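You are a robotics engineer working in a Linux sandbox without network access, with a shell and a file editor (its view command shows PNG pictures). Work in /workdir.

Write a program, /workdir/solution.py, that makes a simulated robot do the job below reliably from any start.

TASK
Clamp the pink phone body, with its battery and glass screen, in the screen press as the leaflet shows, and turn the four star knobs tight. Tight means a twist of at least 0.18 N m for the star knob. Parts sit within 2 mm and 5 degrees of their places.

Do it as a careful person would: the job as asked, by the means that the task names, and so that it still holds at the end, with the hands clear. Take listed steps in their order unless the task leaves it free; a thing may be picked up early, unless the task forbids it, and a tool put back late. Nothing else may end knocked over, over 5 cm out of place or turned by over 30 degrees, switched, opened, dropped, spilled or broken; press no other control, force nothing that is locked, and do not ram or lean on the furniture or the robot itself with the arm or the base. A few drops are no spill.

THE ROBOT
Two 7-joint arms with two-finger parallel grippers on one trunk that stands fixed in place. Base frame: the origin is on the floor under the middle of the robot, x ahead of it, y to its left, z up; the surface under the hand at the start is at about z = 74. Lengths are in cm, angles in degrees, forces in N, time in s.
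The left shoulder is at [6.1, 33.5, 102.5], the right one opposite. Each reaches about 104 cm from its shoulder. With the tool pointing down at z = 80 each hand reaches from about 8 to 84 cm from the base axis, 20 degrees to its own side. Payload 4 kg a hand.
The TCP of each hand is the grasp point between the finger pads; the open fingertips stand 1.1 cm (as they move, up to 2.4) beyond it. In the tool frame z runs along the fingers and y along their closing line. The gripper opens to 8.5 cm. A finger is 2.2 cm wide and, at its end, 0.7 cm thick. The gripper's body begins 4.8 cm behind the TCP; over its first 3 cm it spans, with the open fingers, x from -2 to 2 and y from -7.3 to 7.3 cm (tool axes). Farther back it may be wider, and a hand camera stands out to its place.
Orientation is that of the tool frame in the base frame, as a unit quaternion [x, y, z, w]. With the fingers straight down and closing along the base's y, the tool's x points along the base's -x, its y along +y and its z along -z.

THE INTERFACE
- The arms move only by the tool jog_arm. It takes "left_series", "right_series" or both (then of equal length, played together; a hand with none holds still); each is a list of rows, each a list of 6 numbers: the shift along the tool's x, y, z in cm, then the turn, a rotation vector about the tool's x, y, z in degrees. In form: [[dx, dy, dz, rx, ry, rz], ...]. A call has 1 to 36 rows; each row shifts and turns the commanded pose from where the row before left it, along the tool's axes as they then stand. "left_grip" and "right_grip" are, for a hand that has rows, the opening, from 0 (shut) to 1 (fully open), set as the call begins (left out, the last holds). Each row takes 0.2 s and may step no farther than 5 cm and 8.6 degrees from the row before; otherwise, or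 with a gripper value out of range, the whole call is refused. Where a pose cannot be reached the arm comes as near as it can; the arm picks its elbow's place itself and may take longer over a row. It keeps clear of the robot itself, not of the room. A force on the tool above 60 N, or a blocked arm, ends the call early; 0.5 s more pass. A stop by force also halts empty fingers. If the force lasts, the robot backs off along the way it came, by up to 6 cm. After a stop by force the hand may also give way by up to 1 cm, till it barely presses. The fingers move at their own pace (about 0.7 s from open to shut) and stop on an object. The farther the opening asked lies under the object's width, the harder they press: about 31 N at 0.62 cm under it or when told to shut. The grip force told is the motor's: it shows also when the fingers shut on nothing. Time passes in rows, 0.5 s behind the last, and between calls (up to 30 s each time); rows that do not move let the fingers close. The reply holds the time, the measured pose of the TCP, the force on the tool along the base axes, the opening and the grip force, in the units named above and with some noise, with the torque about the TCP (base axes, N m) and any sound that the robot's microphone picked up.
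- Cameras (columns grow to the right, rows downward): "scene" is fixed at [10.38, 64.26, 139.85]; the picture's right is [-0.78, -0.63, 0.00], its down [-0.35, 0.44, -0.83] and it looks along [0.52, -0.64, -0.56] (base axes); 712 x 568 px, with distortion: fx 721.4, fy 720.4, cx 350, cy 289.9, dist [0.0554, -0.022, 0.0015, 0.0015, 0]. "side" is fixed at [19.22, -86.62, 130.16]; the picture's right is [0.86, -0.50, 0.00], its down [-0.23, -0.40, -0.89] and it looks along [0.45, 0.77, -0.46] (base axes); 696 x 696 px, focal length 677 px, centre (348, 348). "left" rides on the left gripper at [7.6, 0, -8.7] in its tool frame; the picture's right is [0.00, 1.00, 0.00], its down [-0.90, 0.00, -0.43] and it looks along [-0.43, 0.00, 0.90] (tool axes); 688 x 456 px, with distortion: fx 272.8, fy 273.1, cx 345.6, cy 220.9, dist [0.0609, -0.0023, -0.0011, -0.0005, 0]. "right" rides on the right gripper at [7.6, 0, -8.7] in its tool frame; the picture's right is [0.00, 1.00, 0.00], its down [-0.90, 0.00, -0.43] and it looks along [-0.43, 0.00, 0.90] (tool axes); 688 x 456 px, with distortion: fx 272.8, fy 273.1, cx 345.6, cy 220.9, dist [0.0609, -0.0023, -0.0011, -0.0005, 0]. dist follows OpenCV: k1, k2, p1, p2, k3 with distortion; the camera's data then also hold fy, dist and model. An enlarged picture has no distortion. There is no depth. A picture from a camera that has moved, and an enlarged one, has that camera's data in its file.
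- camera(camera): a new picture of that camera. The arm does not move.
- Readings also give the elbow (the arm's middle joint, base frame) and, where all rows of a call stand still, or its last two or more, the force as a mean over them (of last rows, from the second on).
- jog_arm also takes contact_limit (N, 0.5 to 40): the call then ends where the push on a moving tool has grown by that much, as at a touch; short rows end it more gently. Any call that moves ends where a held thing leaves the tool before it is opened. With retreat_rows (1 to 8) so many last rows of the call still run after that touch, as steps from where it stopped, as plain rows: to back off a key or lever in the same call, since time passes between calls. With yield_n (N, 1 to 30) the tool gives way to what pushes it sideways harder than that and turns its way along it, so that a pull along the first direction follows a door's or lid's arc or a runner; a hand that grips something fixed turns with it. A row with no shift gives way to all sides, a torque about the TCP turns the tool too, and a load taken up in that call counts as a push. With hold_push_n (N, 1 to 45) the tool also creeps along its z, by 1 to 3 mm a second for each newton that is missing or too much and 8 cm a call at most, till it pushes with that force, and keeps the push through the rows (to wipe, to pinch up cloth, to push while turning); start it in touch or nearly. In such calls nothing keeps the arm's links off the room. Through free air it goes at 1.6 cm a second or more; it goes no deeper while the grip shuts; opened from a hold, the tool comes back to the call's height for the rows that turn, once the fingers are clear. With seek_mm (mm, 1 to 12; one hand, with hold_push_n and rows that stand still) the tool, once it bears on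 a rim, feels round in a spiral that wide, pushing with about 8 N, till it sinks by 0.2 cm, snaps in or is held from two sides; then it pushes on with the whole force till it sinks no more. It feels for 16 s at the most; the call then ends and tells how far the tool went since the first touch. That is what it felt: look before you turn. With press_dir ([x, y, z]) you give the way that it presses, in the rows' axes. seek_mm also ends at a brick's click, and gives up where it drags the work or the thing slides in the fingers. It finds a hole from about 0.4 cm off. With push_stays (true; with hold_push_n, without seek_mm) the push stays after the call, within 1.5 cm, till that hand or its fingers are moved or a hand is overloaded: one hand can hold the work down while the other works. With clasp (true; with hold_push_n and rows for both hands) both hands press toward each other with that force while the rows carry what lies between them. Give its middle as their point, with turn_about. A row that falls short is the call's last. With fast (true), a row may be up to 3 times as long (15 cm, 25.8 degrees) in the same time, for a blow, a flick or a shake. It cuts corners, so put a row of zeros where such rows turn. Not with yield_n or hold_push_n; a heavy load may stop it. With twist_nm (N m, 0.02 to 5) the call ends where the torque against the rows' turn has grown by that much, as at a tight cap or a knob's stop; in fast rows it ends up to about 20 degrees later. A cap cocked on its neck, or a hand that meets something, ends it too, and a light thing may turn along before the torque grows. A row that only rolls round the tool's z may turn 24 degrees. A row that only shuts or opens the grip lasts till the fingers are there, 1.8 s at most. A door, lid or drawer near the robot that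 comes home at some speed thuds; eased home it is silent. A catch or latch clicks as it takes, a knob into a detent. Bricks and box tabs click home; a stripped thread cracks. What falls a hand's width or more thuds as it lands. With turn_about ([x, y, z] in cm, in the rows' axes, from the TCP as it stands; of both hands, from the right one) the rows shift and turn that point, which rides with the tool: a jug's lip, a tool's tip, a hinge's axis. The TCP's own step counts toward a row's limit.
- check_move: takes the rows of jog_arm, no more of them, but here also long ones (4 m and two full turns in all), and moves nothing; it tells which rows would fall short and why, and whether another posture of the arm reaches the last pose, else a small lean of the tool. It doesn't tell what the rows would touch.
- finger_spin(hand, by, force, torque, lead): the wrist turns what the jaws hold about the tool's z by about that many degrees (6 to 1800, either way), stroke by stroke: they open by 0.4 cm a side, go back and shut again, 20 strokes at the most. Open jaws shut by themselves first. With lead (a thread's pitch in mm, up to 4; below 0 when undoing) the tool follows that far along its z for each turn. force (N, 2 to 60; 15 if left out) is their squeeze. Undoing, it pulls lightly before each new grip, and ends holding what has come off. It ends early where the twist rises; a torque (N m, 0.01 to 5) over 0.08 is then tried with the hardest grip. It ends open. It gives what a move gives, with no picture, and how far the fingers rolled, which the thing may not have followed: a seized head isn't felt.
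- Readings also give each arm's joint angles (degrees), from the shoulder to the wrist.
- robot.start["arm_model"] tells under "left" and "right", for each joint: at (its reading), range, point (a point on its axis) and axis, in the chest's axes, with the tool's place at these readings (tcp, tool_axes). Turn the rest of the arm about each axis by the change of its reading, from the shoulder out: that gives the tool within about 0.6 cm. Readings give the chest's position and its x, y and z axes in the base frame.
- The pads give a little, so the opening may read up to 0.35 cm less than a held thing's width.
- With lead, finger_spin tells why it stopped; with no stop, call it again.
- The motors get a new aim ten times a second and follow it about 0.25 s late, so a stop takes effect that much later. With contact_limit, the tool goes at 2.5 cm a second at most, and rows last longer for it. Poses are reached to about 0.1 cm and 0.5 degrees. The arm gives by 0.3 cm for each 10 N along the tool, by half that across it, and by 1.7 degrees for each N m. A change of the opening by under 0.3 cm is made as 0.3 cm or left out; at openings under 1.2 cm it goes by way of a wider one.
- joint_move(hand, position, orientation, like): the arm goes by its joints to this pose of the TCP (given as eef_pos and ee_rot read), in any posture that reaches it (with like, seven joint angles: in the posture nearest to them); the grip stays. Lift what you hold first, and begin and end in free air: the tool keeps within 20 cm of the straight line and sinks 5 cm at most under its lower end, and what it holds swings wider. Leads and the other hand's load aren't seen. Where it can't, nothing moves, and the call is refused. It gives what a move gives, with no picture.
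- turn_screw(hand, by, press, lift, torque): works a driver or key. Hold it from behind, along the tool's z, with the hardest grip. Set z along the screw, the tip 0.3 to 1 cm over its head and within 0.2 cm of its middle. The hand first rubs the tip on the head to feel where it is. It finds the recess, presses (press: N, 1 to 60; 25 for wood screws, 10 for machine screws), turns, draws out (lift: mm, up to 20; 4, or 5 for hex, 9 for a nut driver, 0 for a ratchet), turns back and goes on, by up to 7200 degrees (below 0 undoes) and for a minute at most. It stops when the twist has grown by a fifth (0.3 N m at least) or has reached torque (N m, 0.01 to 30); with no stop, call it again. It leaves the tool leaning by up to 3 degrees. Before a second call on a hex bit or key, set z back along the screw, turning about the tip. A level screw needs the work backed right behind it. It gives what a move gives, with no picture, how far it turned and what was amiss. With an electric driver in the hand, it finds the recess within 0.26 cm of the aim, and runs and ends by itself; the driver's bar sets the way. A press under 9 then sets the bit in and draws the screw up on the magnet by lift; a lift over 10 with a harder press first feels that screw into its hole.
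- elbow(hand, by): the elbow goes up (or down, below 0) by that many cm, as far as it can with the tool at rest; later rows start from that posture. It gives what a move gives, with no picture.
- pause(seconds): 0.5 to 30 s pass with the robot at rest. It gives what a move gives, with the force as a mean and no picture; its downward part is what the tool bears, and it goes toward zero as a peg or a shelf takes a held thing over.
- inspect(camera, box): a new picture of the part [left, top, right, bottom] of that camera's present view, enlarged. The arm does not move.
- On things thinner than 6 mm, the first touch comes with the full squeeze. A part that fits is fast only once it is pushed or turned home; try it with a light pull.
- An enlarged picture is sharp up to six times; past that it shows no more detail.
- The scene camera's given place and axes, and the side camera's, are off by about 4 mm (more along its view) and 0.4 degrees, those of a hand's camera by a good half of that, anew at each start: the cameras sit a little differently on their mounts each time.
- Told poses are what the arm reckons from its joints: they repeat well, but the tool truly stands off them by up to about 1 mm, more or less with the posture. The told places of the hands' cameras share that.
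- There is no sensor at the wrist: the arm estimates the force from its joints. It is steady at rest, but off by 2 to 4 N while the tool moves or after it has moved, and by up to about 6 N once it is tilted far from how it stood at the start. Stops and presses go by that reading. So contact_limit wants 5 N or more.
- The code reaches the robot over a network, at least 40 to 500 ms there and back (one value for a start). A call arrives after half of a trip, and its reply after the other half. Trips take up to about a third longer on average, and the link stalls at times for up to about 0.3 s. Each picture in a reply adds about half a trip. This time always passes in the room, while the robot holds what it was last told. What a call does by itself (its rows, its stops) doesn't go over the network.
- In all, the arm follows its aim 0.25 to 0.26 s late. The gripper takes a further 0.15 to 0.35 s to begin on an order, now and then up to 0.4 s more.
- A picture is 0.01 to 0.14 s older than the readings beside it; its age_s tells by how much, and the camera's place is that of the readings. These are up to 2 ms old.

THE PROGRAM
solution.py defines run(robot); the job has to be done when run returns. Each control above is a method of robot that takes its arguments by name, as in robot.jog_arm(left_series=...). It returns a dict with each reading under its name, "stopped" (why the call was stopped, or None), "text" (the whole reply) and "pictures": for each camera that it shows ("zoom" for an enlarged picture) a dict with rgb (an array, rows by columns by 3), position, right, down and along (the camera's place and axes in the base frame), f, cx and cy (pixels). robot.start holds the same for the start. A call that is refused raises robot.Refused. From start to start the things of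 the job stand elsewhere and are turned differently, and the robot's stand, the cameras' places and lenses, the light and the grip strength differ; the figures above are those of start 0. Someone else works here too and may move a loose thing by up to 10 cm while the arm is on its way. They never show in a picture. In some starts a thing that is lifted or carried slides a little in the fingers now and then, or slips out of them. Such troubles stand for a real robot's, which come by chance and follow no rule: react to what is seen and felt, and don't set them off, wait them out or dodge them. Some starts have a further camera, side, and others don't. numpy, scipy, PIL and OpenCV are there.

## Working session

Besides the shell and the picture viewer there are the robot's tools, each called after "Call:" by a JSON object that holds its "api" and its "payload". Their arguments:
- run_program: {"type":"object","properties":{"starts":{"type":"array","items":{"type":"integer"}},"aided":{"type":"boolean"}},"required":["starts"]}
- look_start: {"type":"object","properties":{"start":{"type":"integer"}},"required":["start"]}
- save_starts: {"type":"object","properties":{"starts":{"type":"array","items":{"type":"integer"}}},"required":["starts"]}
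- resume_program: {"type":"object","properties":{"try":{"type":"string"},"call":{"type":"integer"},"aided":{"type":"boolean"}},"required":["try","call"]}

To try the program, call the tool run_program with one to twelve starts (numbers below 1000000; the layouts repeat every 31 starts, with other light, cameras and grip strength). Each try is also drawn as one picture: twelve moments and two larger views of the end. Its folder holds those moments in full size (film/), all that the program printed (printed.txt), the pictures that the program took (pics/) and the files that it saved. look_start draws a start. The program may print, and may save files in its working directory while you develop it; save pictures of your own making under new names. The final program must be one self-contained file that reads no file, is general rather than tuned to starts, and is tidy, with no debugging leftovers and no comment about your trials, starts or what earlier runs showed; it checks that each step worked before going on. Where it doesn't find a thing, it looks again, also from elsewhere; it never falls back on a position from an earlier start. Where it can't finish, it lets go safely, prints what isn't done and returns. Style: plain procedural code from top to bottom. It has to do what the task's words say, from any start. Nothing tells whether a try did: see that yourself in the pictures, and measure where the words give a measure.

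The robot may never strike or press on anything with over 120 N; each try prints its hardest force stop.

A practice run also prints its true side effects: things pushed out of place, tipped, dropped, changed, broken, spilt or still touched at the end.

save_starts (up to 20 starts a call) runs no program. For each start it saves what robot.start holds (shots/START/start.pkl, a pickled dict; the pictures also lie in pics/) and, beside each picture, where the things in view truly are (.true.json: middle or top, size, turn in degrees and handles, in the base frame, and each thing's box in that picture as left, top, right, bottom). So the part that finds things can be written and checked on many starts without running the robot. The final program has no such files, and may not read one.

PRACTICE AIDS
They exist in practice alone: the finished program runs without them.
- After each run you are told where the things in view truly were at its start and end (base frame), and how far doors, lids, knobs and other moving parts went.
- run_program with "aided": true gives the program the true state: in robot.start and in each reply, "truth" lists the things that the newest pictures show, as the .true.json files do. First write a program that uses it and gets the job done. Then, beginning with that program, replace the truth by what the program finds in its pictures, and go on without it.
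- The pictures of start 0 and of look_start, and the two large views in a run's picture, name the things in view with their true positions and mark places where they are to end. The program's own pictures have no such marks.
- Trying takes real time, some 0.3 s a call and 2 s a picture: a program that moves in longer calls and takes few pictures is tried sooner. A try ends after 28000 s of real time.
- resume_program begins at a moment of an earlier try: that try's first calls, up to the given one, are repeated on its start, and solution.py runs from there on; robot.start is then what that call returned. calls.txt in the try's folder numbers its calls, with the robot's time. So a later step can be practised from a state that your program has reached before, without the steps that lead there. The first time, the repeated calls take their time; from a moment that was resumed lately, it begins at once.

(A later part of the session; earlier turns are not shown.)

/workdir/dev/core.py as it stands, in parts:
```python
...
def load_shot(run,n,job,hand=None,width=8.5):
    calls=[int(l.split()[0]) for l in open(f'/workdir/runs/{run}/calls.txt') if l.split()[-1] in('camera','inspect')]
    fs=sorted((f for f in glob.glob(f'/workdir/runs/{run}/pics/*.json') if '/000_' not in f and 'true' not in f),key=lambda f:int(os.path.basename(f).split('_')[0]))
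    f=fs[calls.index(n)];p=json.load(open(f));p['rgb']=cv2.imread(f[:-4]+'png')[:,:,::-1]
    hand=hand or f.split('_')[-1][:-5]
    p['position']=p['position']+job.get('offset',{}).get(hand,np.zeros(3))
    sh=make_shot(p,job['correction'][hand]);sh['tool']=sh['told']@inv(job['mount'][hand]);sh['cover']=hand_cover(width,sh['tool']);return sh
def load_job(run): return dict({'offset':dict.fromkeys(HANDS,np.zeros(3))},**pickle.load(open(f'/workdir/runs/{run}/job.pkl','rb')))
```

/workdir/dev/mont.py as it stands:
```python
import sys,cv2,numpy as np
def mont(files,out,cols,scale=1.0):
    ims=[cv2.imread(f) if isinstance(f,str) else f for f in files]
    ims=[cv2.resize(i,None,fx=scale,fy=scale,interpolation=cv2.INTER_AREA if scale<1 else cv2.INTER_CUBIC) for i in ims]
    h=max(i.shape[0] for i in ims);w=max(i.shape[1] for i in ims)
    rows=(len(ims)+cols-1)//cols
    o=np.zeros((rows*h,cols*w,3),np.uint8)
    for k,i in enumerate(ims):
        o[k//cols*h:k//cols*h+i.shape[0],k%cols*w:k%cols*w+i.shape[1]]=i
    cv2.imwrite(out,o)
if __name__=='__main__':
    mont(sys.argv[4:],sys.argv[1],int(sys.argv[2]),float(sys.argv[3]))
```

```bash
cd /workdir; for r in runs/02[79]* runs/03[345]*; do if [ -f $r/log.txt ]; then echo "$(basename $r | sed s/start//) $(grep ROUND $r/log.txt | head -3| cut -d' ' -f4- | sed 's/\] \[[^]]*\]/]/; s/\.//g; s/  */ /g' | tr '\n' ' ') $(grep -E 'PLACED (body|glass|foam|plate|bar)' $r/log.txt | tail -5| sed 's/.*PLACED \(.\)[a-z]* \[/\1 /; s/\].*//' | awk '{printf "%s %d,%d,%.1f ",$1,$2*100,$3*100,$7}')"; fi; done | grep '\['; for s in 84 87; do grep -E "twists|pulled up| knob \[" runs/035_start$s/log.txt | grep -v "PLACED\|held\|sight" | sed -n '36,56p' | sed 's/  */ /g'; done
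```

```text
033_25 [43 42 40 44] [20 21 22 29] [ 7 12 10 2]  g -5,-6,0.0 f -9,-1,0.2 p -5,-5,-0.1 b -3,-2,0.2 b 6,2,-0.1 
033_53 [45 45 45 45] [46 45 45 45] [81 2 2 2]  g 5,9,0.1 f -5,1,-0.1 p 1,1,-0.1 b -6,1,0.0 b -7,6,0.1 
033_54 [44 41 43 44] [17 19 19 29] [6 6 5 1]  g 2,-1,0.0 f 3,0,0.1 p 3,-4,-0.1 b -7,4,0.2 b -7,7,-0.2 
033_55 [44 42 42 37] [15 14 17 19]  g -6,-1,-0.1 f 4,5,-0.2 p -3,-2,-0.0 b -7,-5,-0.3 b -7,7,0.1 
033_57 [37 38 37 40] [18 15 17 16] [1 3 3 2]  g 2,2,0.0 f -6,-1,-0.2 p 1,-5,-0.1 b 9,4,-0.0 b -9,5,-0.1 
033_62 [43 42 42 36] [15 17 18 21]  g -4,-7,0.2 f 0,-2,0.3 p 4,4,-0.1 b 6,5,0.0 b -4,0,-0.1 
033_63 [45 36 37 40] [18 15 24 11] [5 1 1 1]  g 5,6,0.2 f -7,-1,0.1 p 2,7,0.0 b -6,-6,-0.1 b -8,-1,0.4 
033_64 [42 39 40 38] [19 23 24 24] [8 7 9 8]  f -2,-7,0.1 f -1,1,0.1 p -2,-1,-0.0 b -5,5,0.0 b 8,6,0.1 
033_65 [37 36 37 36] [21 18 23 22] [2 4 1 2]  g 2,1,0.0 f 8,-5,0.0 p 1,1,0.3 b 7,3,-0.1 b -8,1,-0.1 
033_66 [44 45 45 43] [18 19 32 20] [ 7 5 15 6]  g 6,4,0.1 f 10,1,-0.1 p -6,-6,-0.2 b 8,1,-0.1 b -7,-3,0.1 
033_67 [38 40 38 42] [20 15 21 22] [3 3 3 1]  g 2,9,0.0 f 6,-2,0.1 p 9,7,-0.1 b 10,-2,0.1 b 3,-4,-0.1 
033_68 [44 43 44 44] [33 23 38 32] [2 9 2 4]  g -2,-9,0.2 f -8,-6,0.2 p 1,6,0.2 b 5,-3,0.2 b 1,6,-0.3 
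034_69 [41 43 42 38] [19 16 15 22]  g -1,-7,-0.1 f -2,2,-0.1 p -1,-6,-0.0 b -2,-1,-0.6 b -5,4,0.2 
034_70 [37 38 36 33] [11 10 15 17] [2 3 1 2]  g -6,-5,0.0 f 3,-3,-0.0 p -2,6,0.0 b -5,-3,-0.1 b -8,6,0.1 
034_71 [33 35 32 34] [ 9 4 10 7] [3 1 2 1]  g -1,2,0.1 f 4,-2,0.0 p -6,-4,-0.5 b -1,3,0.1 b -2,-5,-0.1 
034_72 [41 37 45 37] [13 14 24 14] [1 3 1 3]  g 3,4,-0.2 f 3,-1,-0.2 p -8,4,-0.2 b -2,0,-0.3 b 4,2,-0.1 
034_73 [44 42 44 39] [16 20 35 22] [3 3 2 4]  g 2,0,0.1 f 8,-4,0.1 p 3,1,0.1 b 5,-2,-0.1 b 6,-1,-0.0 
034_75 [41 40 42 39] [22 21 19 22] [4 4 4 4]  g 1,1,0.2 f 6,-1,0.1 p -2,-3,-0.1 b 7,6,-0.3 b -6,-6,-0.1 
034_76 [43 42 43 44] [21 25 23 28]  g 4,3,-0.2 f 7,-2,0.0 p -1,1,-0.1 b 7,0,-0.1 b 9,1,-0.1 
034_77 [45 45 46 45] [45 45 45 45] [63 1 1 1]  g -1,-9,0.2 f -4,-1,0.1 p 1,-3,0.2 b 4,3,-0.2 b -7,4,0.1 
034_78 [45 38 35 37] [32 14 17 15] [2 3 2 2]  g 4,1,-0.0 f 9,0,0.1 p -3,-1,-0.1 b -5,-1,-0.1 b -6,1,-0.3 
034_80 [37 37 37 40] [20 18 21 17] [2 3 2 3]  g -5,-2,-0.0 f -1,-5,-0.0 p -7,0,-0.3 b 6,5,-0.1 b 1,1,0.1 
034_81 [35 36 38 36] [19 19 22 20] [3 2 2 3]  g 0,-4,-0.1 f -5,0,0.0 p 0,2,-0.1 b 1,-3,-0.1 b -2,2,-0.1 
034_82 [38 45 36 38] [18 13 22 21] [3 2 2 2]  g 1,-7,-0.2 f -3,-4,0.1 p 0,-1,0.1 b -3,-2,0.1 b 0,0,-0.1 
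035_71 [33 42 32 35] [10 5 13 7] [3 1 2 1]  g 3,5,0.5 f -8,2,0.3 p -11,-2,-0.1 b -3,1,0.2 b -2,5,-0.0 
035_83 [38 39 45 38] [14 12 17 13] [4 3 1 4]  g -6,5,0.0 f -1,0,-0.3 p -4,1,-0.2 b 8,-3,-0.1 b 2,2,0.3 
035_84 [45 45 45 45] [45 45 45 45] [10 1 1 1]  g 3,8,0.2 f -8,1,-0.1 p 3,2,0.0 b -8,0,-0.0 b -9,6,0.1 
035_85 [45 45 45 45] [14 18 16 18]  g -3,-7,-0.0 f -2,-1,0.0 p 10,-1,0.1 b -8,1,-0.1 b -11,2,0.0 
035_86 [37 40 36 36] [15 9 17 16] [2 3 1 3]  g -2,-7,-0.1 f -4,-7,-0.1 p 5,-5,-0.1 b -6,-2,0.1 b -6,0,0.1 
035_87 [45 45 45 45] [45 45 45 45] [36 1 1 1]  g -3,-8,-0.0 f 11,-8,0.1 p -4,-3,-0.3 b 7,-1,-0.1 b 3,3,-0.1 
035_88 [35 38 36 36] [16 14 19 21] [4 5 3 3]  g 4,-7,-0.2 f -6,5,0.1 p -5,-11,-0.1 b -3,-3,-0.1 b 4,5,-0.1 
035_93 [41 44 38 38] [16 12 20 19] [2 4 3 3]  g -3,-3,-0.0 f -8,0,-0.1 p -3,-2,-0.3 b 12,2,-0.0 b 9,3,0.1 
035_94 [45 37 38 41] [23 15 18 14] [4 4 2 2]  g 2,6,0.2 f -6,2,-0.2 p 1,4,-0.1 b -7,-6,0.0 b -4,-4,0.0 
035_95 [36 37 37 36] [14 9 14 14] [3 3 3 4]  g -3,2,-0.0 f 1,3,-0.1 p -3,-2,0.1 b -2,5,0.1 b -2,6,0.0 
035_96 [43 42 44 44] [25 21 19 17]  g 0,-1,-0.2 f 6,1,-0.2 p 3,4,0.1 b 7,0,-0.5 b -8,5,-0.3 
035_97 [44 45 44 44] [21 25 43 22] [ 6 5 28 9]  g 5,9,-0.1 f -2,14,-0.1 p 9,5,0.2 b 2,1,-0.1 b -4,-2,-0.0 
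[774 1520s] knob [-0.01 -0.02 -0.02 -0.09 0.16 4.77] 0.91
[781 1530s] twists [0.18 0.22 0.19 0.11 0.27] [-0.04 0.01 0.03 0.03 0.06]
[787 1538s] twists [ 0.18 -0.01 0.05 0.07 0.13] [-0.03 -0.06 0.07 0.11 -0.05]
[788 1538s] knob [-0.01 -0.01 -0.03 -0.1 0.15 19.31] 0.94
[788 1538s] pulled up [-3.6 -4.8] 45.46 0.06
[796 1550s] knob [ 0.01 -0.01 0.01 -0.07 0.14 25.91] 0.94
[803 1560s] twists [0.02 0.46 0.63 0.6 0.26] [-0.04 0.34 0.56 0.34 0.13]
[809 1568s] twists [0.08 0.12 0.13 0.03 0.19] [-0. 0.07 0.04 0.02 -0.01]
[810 1568s] knob [ 0.01 0. 0.03 -0.08 0.16 16.02] 0.96
[810 1568s] pulled up [-3.6 4.8] 9.88 0.26
[818 1579s] knob [-0.02 -0.03 -0.02 -0.11 0.13 16.38] 0.93
[825 1589s] twists [0.46 0.59 0.46 0.37 0.55] [0.39 0.37 0.35 0.19 0.52]
[831 1596s] twists [0.13 0.22 0.1 0.1 0.06] [ 0.04 0.11 0.03 -0. -0.08]
[832 1596s] knob [-0.04 -0. -0.04 -0.1 0.13 15.79] 0.92
[832 1596s] pulled up [ 3.6 -4.8] 0.6 0.35
[840 1608s] knob [-0.03 -0.05 0.05 -0.07 0.1 20.47] 0.94
[847 1618s] twists [0.42 0.67 0.55 0.3 0.58] [0.34 0.38 0.39 0.26 0.5 ]
[853 1626s] twists [0.14 0.13 0.11 0.13 0.14] [ 0.07 0.11 -0.04 -0.05 -0.07]
[854 1626s] knob [-0.02 -0.03 0.03 -0.07 0.11 19.28] 0.94
[854 1626s] pulled up [3.6 4.8] 1.19 0.37
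[862 1637s] knob [ 0.03 -0.02 -0.04 -0.1 0.14 19.19] 0.94
[815 1299s] knob [ 0.02 -0. -0.05 -0.12 0.05 48.88] 0.85
[823 1308s] twists [ 0.05 0.1 -0.04 0.07 -0.04] [-0.17 -0.15 -0.17 -0.08 -0.09]
[829 1314s] twists [-0.15 -0.12 -0.03 -0.08 -0.13] [-0.01 0.09 -0.01 0.03 -0.07]
[830 1314s] knob [-0. -0.01 -0.05 -0.15 -0.02 4.12] 0.91
[830 1314s] pulled up [-3.6 -4.8] 44.75 -0.0
[838 1322s] knob [ 0.07 -0.07 0.01 -0.12 0.04 5.52] 0.92
[846 1331s] twists [0.05 0.2 0.15 0.21 0.27] [0.13 0.13 0. 0.28 0.41]
[852 1337s] twists [-0.06 -0.11 -0.06 -0.03 -0.15] [-0.02 0. 0.06 -0.01 0.09]
[853 1337s] knob [ 0.06 -0.07 0.01 -0.11 0.05 29.8 ] 0.88
[853 1337s] pulled up [-3.6 4.8] 35.72 0.21
[854 1337s] knob [ 0.05 -0.07 0.01 -0.1 0.06 30.01] 0.91
[862 1347s] twists [0.22 0.38 0.4 0.3 0.26] [0.33 0.47 0.34 0.34 0.26]
[868 1353s] twists [-0.16 -0.17 -0.11 -0.04 0.03] [0.04 0.07 0.06 0.06 0.09]
[869 1353s] knob [ 0.05 -0.08 0.01 -0.11 0.06 29.38] 0.89
[869 1353s] pulled up [-3.6 4.8] 0.62 0.34
[877 1361s] knob [ 0.04 0.07 -0.07 -0.17 0.02 5.73] 0.85
[885 1370s] twists [0.41 0.53 0.21 0.2 0.51] [0.39 0.59 0.32 0.21 0.66]
[891 1376s] twists [ 0.02 0.02 0.06 -0.06 0.01] [0.13 0.04 0.05 0.06 0.16]
[892 1376s] knob [ 0.06 0.06 -0.07 -0.17 0.02 4.37] 0.89
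[892 1376s] pulled up [ 3.6 -4.8] 1.36 0.36
[900 1384s] knob [ 0.02 -0.04 0.01 -0.14 0.08 60.91] 0.93
```

```bash
cd /workdir; f=$(ls shots/*/pics/*scene.true.json | head -1); head -c 900 $f; echo; cat dev/xr.py; cat dev/build.py; ls runs/035_start84/*.pkl | tail -8; cat runs/035_start84/printed.txt | head -20; sed -n '785,812p' runs/035_start84/calls.txt
```

```text
{"time_s": 0.0, "things": [{"name": "corner guide", "centre": [84.9, -25.9, 75.2], "size": [2.6, 2.6, 2.4], "yaw": -129.0, "tilt": 0, "foot_top_z": [74.0, 76.4], "box": [334, 223, 348, 241]}, {"name": "corner guide", "centre": [75.4, 3.4, 75.2], "size": [2.6, 2.6, 2.4], "yaw": 148.0, "tilt": 0, "foot_top_z": [74.0, 76.4], "box": [258, 311, 277, 335]}, {"name": "corner guide", "centre": [72.1, -11.4, 75.2], "size": [2.6, 2.6, 2.4], "yaw": 104.0, "tilt": 0, "foot_top_z": [74.0, 76.4], "box": [334, 279, 355, 300]}, {"name": "corner guide", "centre": [49.2, -25.5, 75.2], "size": [2.6, 2.6, 2.4], "yaw": 4.0, "tilt": 0, "foot_top_z": [74.0, 76.4], "box": [499, 288, 518, 313]}, {"name": "pink phone body", "centre": [42.9, 14.2, 75.3], "size": [12.4, 5.8, 0.7], "yaw": 25.0, "tilt": 0, "foot_top_z": [75.0, 75.7], "box": [344, 436, 454, 494]}, {"name": "slim battery", "centre": [46.6, 6.0, 75.2], 

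def run(robot):
    job=resumed(robot)
    try:
        n=0
        for kind in KINDS:
            while free_seats(job,kind) and n<3:
                fit_part(job,kind);n+=1
    except GiveUp as e: print(e)
    clear_hands(job);finish()
import glob,sys,re,base64,zlib
src=''.join(open(f).read() for f in sorted(glob.glob('/workdir/src/[a-z]_*.py')))
if len(sys.argv)>1 and sys.argv[1]=='final':
    src=''.join(l for l in src.splitlines(True) if not re.match(r'\s*(note|show|mark)\(',l))
    src=src.rstrip()+'\n'
else:
    src+=open('/workdir/dev/debug.py').read()
    for f in sys.argv[1:]:
        src+='_JOB=%r\n'%base64.b64encode(zlib.compress(open(f,'rb').read())) if f.endswith('.pkl') else open(f).read()
compile(src,'s','exec')
open('/workdir/solution.py','w').write(src)
runs/035_start84/job_0327.pkl
runs/035_start84/job_0353.pkl
runs/035_start84/job_0379.pkl
runs/035_start84/job_0409.pkl
runs/035_start84/job_0436.pkl
runs/035_start84/job_0612.pkl
runs/035_start84/job_0701.pkl
runs/035_start84/job_0789.pkl
Done: the phone is clamped and the four star knobs are tight.
[701 1423s] ROUND [45. 45. 45. 45.] [-0.03  0.02  0.06  0.02]; [789 1541s] ROUND [45. 45. 45. 45.] [0.04 0.02 0.05 0.06]; [877 1657s] ROUND [10.  1.  1.  1.] [0.26 0.35 0.37 0.38]; [878 1661s] END cpu 59 real 2839
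785 1536.2 s jog_arm
786 1537.3 s jog_arm
787 1538.5 s jog_arm
788 1539.0 s inspect
789 1540.8 s jog_arm
790 1543.0 s jog_arm
791 1543.5 s inspect
792 1545.1 s jog_arm
793 1546.2 s jog_arm
794 1547.4 s jog_arm
795 1549.6 s jog_arm
796 1550.0 s inspect
797 1552.5 s jog_arm
798 1554.0 s jog_arm
799 1555.2 s jog_arm
800 1556.3 s jog_arm
801 1557.6 s jog_arm
802 1558.7 s jog_arm
803 1559.9 s jog_arm
804 1561.8 s jog_arm
805 1563.0 s jog_arm
806 1564.1 s jog_arm
807 1565.3 s jog_arm
808 1566.4 s jog_arm
809 1567.6 s jog_arm
810 1568.0 s inspect
811 1569.9 s jog_arm
812 1572.3 s jog_arm
```

```bash
cd /workdir; ls runs/035_start84/dbg_0[6-8]*press* runs/035_start87/dbg_0[6-9]*press* | tr '\n' ' '; cat > dev/c16.py <<'EOF'
from core import *
run=sys.argv[1];j=load_job(run);ims=[]
for pair in sys.argv[2:]:
    a,b=[load_shot(run,int(n),j,'left') for n in pair.split(',')]
    A,B=[np.clip(s['rgb'][:,:,::-1]*1.3,0,255).astype(np.uint8) for s in(a,b)]
    W=np.eye(3,dtype=np.float32);g=lambda x:cv2.cvtColor(x,6)
    _,W=cv2.findTransformECC(g(A),g(B),W,cv2.MOTION_HOMOGRAPHY)
    B=cv2.warpPerspective(B,W,A.shape[1::-1],flags=cv2.WARP_INVERSE_MAP|1)
    ims+=[A,np.clip(128+3*(B.astype(int)-A),0,255).astype(np.uint8)]
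mont(ims,'view/a.png',2,1)
EOF
python dev/c16.py 035_start84 725,813 747,835 769,857
```

```text
runs/035_start84/dbg_0600_press.jpg runs/035_start84/dbg_0615_press.jpg runs/035_start84/dbg_0637_press.jpg runs/035_start84/dbg_0659_press.jpg runs/035_start84/dbg_0681_press.jpg runs/035_start84/dbg_0703_press.jpg runs/035_start84/dbg_0725_press.jpg runs/035_start84/dbg_0747_press.jpg runs/035_start84/dbg_0769_press.jpg runs/035_start84/dbg_0791_press.jpg runs/035_start84/dbg_0813_press.jpg runs/035_start84/dbg_0835_press.jpg runs/035_start84/dbg_0857_press.jpg runs/035_start87/dbg_0606_press.jpg runs/035_start87/dbg_0620_press.jpg runs/035_start87/dbg_0635_press.jpg runs/035_start87/dbg_0649_press.jpg runs/035_start87/dbg_0672_press.jpg runs/035_start87/dbg_0695_press.jpg runs/035_start87/dbg_0718_press.jpg runs/035_start87/dbg_0741_press.jpg runs/035_start87/dbg_0764_press.jpg runs/035_start87/dbg_0787_press.jpg runs/035_start87/dbg_0810_press.jpg runs/035_start87/dbg_0833_press.jpg runs/035_start87/dbg_0872_press.jpg runs/035_start87/dbg_0895_press.jpg runs/035_start87/dbg_0918_press.jpg runs/035_start87/dbg_0941_press.jpg runs/035_start87/dbg_0964_press.jpg runs/035_start87/dbg_0987_press.jpg 
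```

View /workdir/view/a.png

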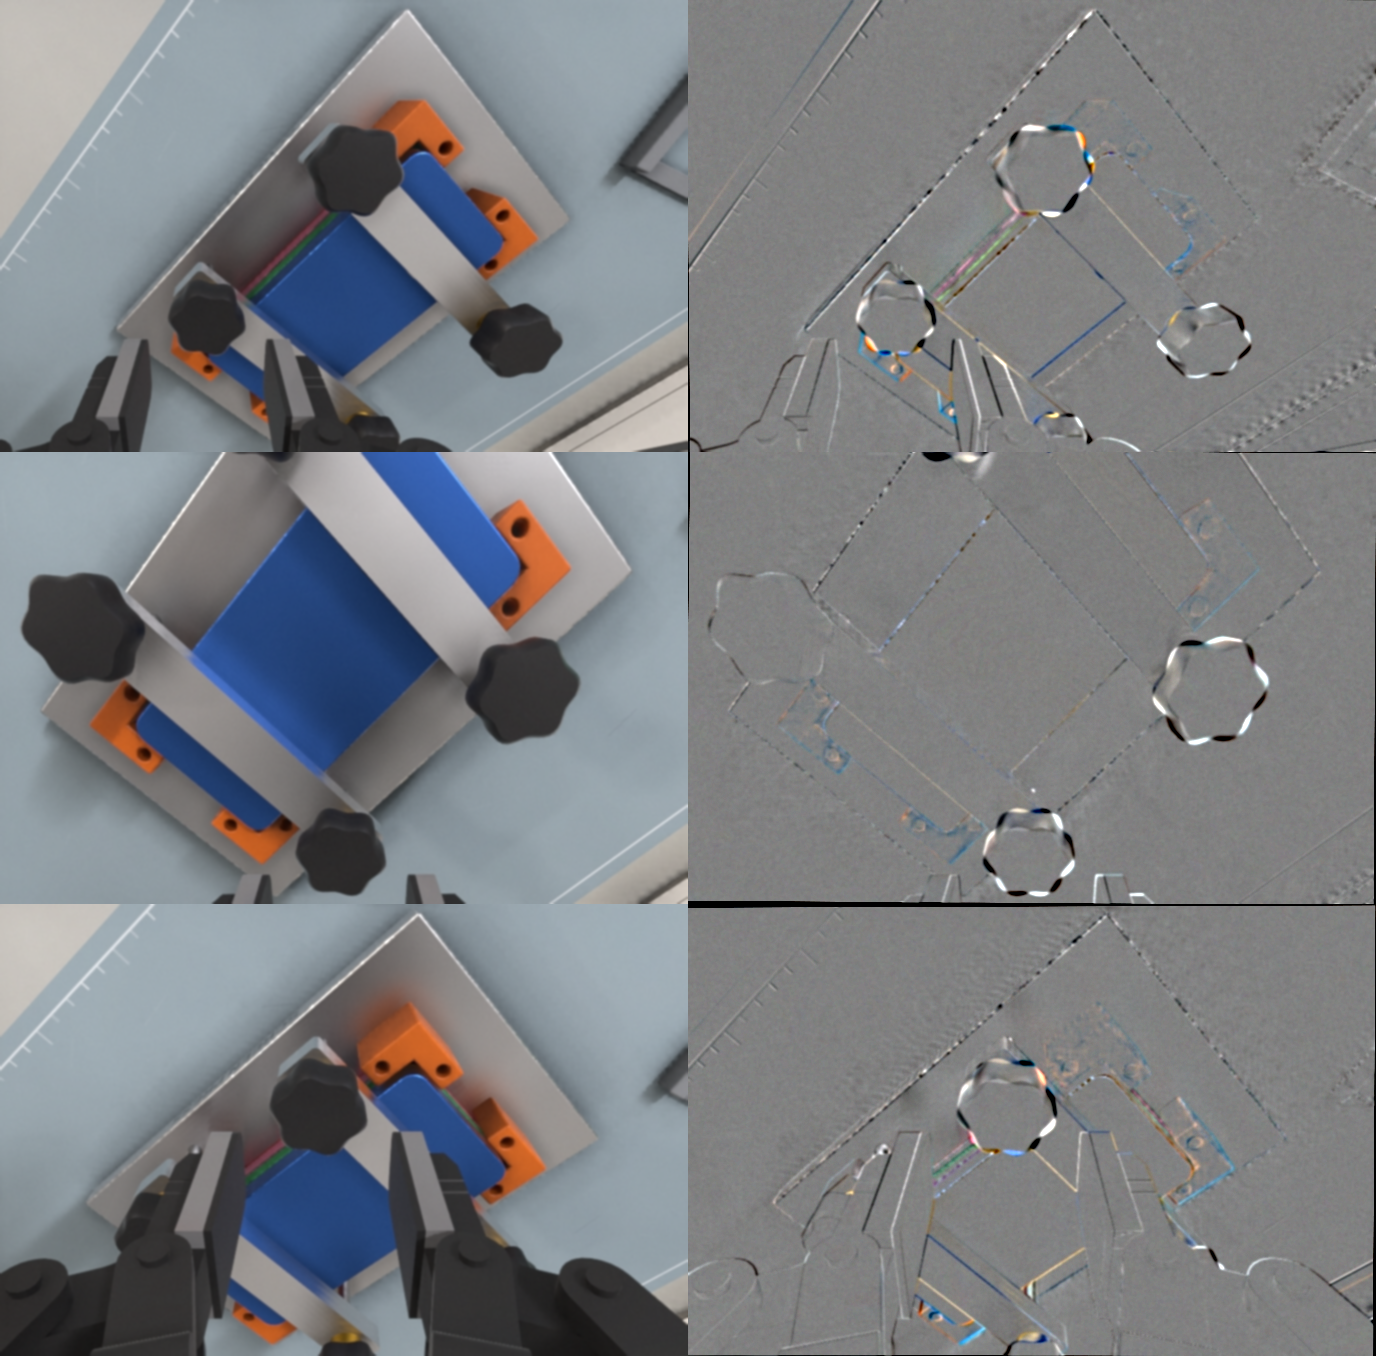

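```bash
cd /workdir; for r in 035_start84 035_start87 034_start77 033_start53 035_start96; do echo == $r; awk '/PLAN glass/{f=1} f{print} /PLACED glass/{f=0}' runs/$r/log.txt | grep -v '<' | sed 's/  */ /g; s/\[ /[/g; s/ \]/]/g; s/ [0-9]*s\]/]/; s/-0\. /0 /g; s/0\. /0 /g' | cut -c1-110; done
```

```text
== 035_start84
[226] PLAN glass left [0.03 0 -1.98 0 0 -180.] 7.2 [71.2 41.53 74.89] 0 ['seat']
[228] sight glass [71.25 41.26 74.91] [-0.05 -0.28 0.02 0 0.04 -0.12] 0.83 0.73 44.95 1.0
[234] gripped 5.81 33.8 [0.06 -0.04 -0.03 -0.13 0.09 0.1]
[236] held glass [0.03 0.03 -0.03 -0.09 0.34 -0.] 0.93 0.85 0.91 5.81
[238] held glass [0 0 0 -0.06 -0.08 0.06] 0.87 0.86 0.78 5.81
[239] press [0.01 0.01 0 -0.04 0.04 -0.07] 0.75 0.61 102.38
[243] hover [-0.01 -0.03 1.7 -0.04 0.04 -0.24] [-1.1 -0.5 0.6]
[244] entered [-0.01 0.02 1. -0.04 0.04 -0.24] 1.5 [-1.6 0.5 0.3]
[245] held glass [0 0.01 0.01 -0.04 -0.04 -0.1] 0.88 0.85 0.78 5.81
[246] pushed 5 [0.01 0.04 0.03 0.08 0.16 0.15] [-0.3 -0.4 0.8]
[247] held glass [0 0 -0.01 -0.14 0.08 0.05] 0.78 0.56 0.74 5.81
[250] press [0 0 0 -0.02 0.13 -0.1] 0.76 0.75 144.74
[251] PLACED glass [0.03 0.08 -0.04 0.16 0.06 0.22] 0.89 0.73 0.77
== 035_start87
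[246] PLAN glass left [-0.03 0 -1.98 0 0 0.] 7.2 [67.21 22.28 74.93] 0 ['seat']
[248] sight glass [67.18 22.18 74.93] [0 0.11 0.01 0 -0.01 -0.04] 0.74 0.58 44.95 1.0
[254] gripped 5.8 27.3 [0.01 0.04 -0.04 0.13 0.09 -0.14]
[256] held glass [0.01 0.05 -0.03 0.02 -0.46 -0.08] 0.96 0.95 1.0 5.8
[258] held glass [0 -0.01 0.02 0.18 0.13 -0.05] 0.88 0.8 0.7 5.8
[259] press [0.01 0.09 0 -0.03 -0.09 0.04] 0.66 0.42 101.47
[263] hover [-0.05 0 1.73 0.11 0.02 0.1] [0.3 -1.2 0.2]
[264] entered [-0.12 -0.01 1.2 -0.05 0.34 -0.06] 1.5 [-1.3 -0.1 3.5]
[265] held glass [0 0 0.01 -0.11 0.42 0.08] 0.85 0.77 0.71 5.8
[266] pushed 5 [-0.07 0.02 0.01 -0.08 -0.13 0.02] [0.9 -1.3 0.3]
[267] held glass [0 -0.01 0.02 0.06 -0.03 -0.04] 0.73 0.52 0.73 5.8
[270] press [0.02 0.03 0 -0.15 0.36 0.13] 0.67 0.55 144.55
[271] PLACED glass [-0.03 -0.08 -0.03 0.12 -0.08 -0.03] 0.86 0.65 0.8
== 034_start77
[255] PLAN glass left [-0.03 0 -1.98 0 0 0.] 7.2 [69.79 38.63 74.94] 0 ['seat']
[257] sight glass [69.71 38.59 74.94] [0.06 0.06 0 0 -0.02 -0.02] 0.78 0.64 44.95 1.0
[263] gripped 5.8 27.7 [-0.01 -0.02 -0.05 0 0 0.17]
[265] held glass [0.02 -0.01 -0.03 0.07 -0.3 -0.12] 0.95 0.94 1.0 5.8
[267] held glass [0 0 0.02 0.15 0.11 0.03] 0.87 0.77 0.77 5.8
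[268] press [0.03 0 0 -0.05 -0.03 -0.01] 0.73 0.56 101.59
[272] hover [0.04 0.02 1.68 0.07 0.03 -0.24] [0.7 -0.9 2.7]
[273] entered [0.04 -0.02 1.03 0.07 0.03 -0.24] 1.5 [0.4 -1.6 3.4]
[274] held glass [-0.01 -0.01 0.02 -0.04 0.08 -0.15] 0.86 0.81 0.74 5.8
[275] pushed 5 [0 -0.03 0.04 -0.29 -0.05 0.1] [0.7 0.2 2.8]
[276] held glass [0 0 0 -0.1 0.01 0.03] 0.72 0.52 0.77 5.8
[279] press [0.03 -0.01 0 0 0.18 -0.12] 0.69 0.64 143.54
[280] PLACED glass [-0.01 -0.09 -0.02 -0.02 0.12 0.22] 0.86 0.64 0.81
== 033_start53
[227] PLAN glass left [0.03 0 -1.98 0 0 -180.] 7.2 [71.28 41.45 74.93] 0 ['seat']
[229] sight glass [71.31 41.23 74.94] [-0.05 -0.22 0 0 0.01 -0.12] 0.83 0.73 44.95 0.97
[235] gripped 5.8 33.3 [0.02 0.02 -0.02 0.09 0.13 0.03]
[237] held glass [0 -0.03 0 0.04 0.22 0.06] 0.91 0.83 0.83 5.8
[239] held glass [0 0 0 -0.21 -0.08 0.14] 0.87 0.85 0.81 5.8
[240] press [-0.01 -0.01 0 -0.08 0.02 -0.09] 0.79 0.68 103.22
[244] hover [0 -0.03 1.67 -0.25 0.12 0.02] [0.5 2.1 1.2]
[245] entered [-0.01 0.04 1. -0.08 0.12 0.02] 1.5 [-1.8 1.9 0.8]
[246] held glass [0 0 0 -0.07 0.07 -0.05] 0.85 0.84 0.81 5.8
[247] pushed 5 [0.03 0.07 -0.02 0.01 0.18 0.13] [-1.4 0.7 1.2]
[248] held glass [0 0 0 -0.06 -0.08 -0.] 0.77 0.57 0.77 5.8
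[251] press [-0.01 -0.02 0 -0.1 0.09 -0.15] 0.79 0.78 143.98
[252] PLACED glass [0.05 0.09 -0.06 0.15 0.11 0.15] 0.91 0.75 0.83
== 035_start96
[257] PLAN glass left [0.03 0 -1.98 0 0 -180.] 7.2 [75.03 25.02 74.92] 0 ['seat']
[259] sight glass [74.9 24.76 74.93] [-0.13 -0.26 0.01 0 0.04 -0.12] 0.79 0.74 44.95 0.89
[265] gripped 5.81 25.2 [0 -0.01 0.01 0.11 0 0.07]
[267] held glass [0.05 0 -0.03 0.04 0.35 -0.07] 0.93 0.93 0.82 5.81
[269] held glass [0 0 0.01 -0.29 -0.11 0.24] 0.89 0.88 0.82 5.81
[270] press [0.01 -0.01 0 -0.1 0.11 -0.04] 0.77 0.72 101.26
[274] hover [-0.06 0.01 1.68 0 -0.08 -0.05] [-1.4 0.2 0.6]
[275] entered [0.02 -0.05 0.95 0 -0.08 -0.05] 1.5 [-2.2 0 -0.3]
[276] held glass [0.01 0.01 0.01 -0.21 -0.04 -0.13] 0.87 0.85 0.82 5.81
[277] pushed 5 [0.03 -0.02 0.03 -0.13 -0.04 -0.18] [-1.8 -0.2 2.]
[278] held glass [-0.01 0 -0.01 0.01 0.02 0.07] 0.79 0.64 0.79 5.81
[281] press [0.03 -0.01 0 -0.12 0.14 -0.09] 0.79 0.75 145.28
[282] PLACED glass [0 -0.01 -0.04 0.44 -0.1 -0.2] 0.9 0.85 0.85
```

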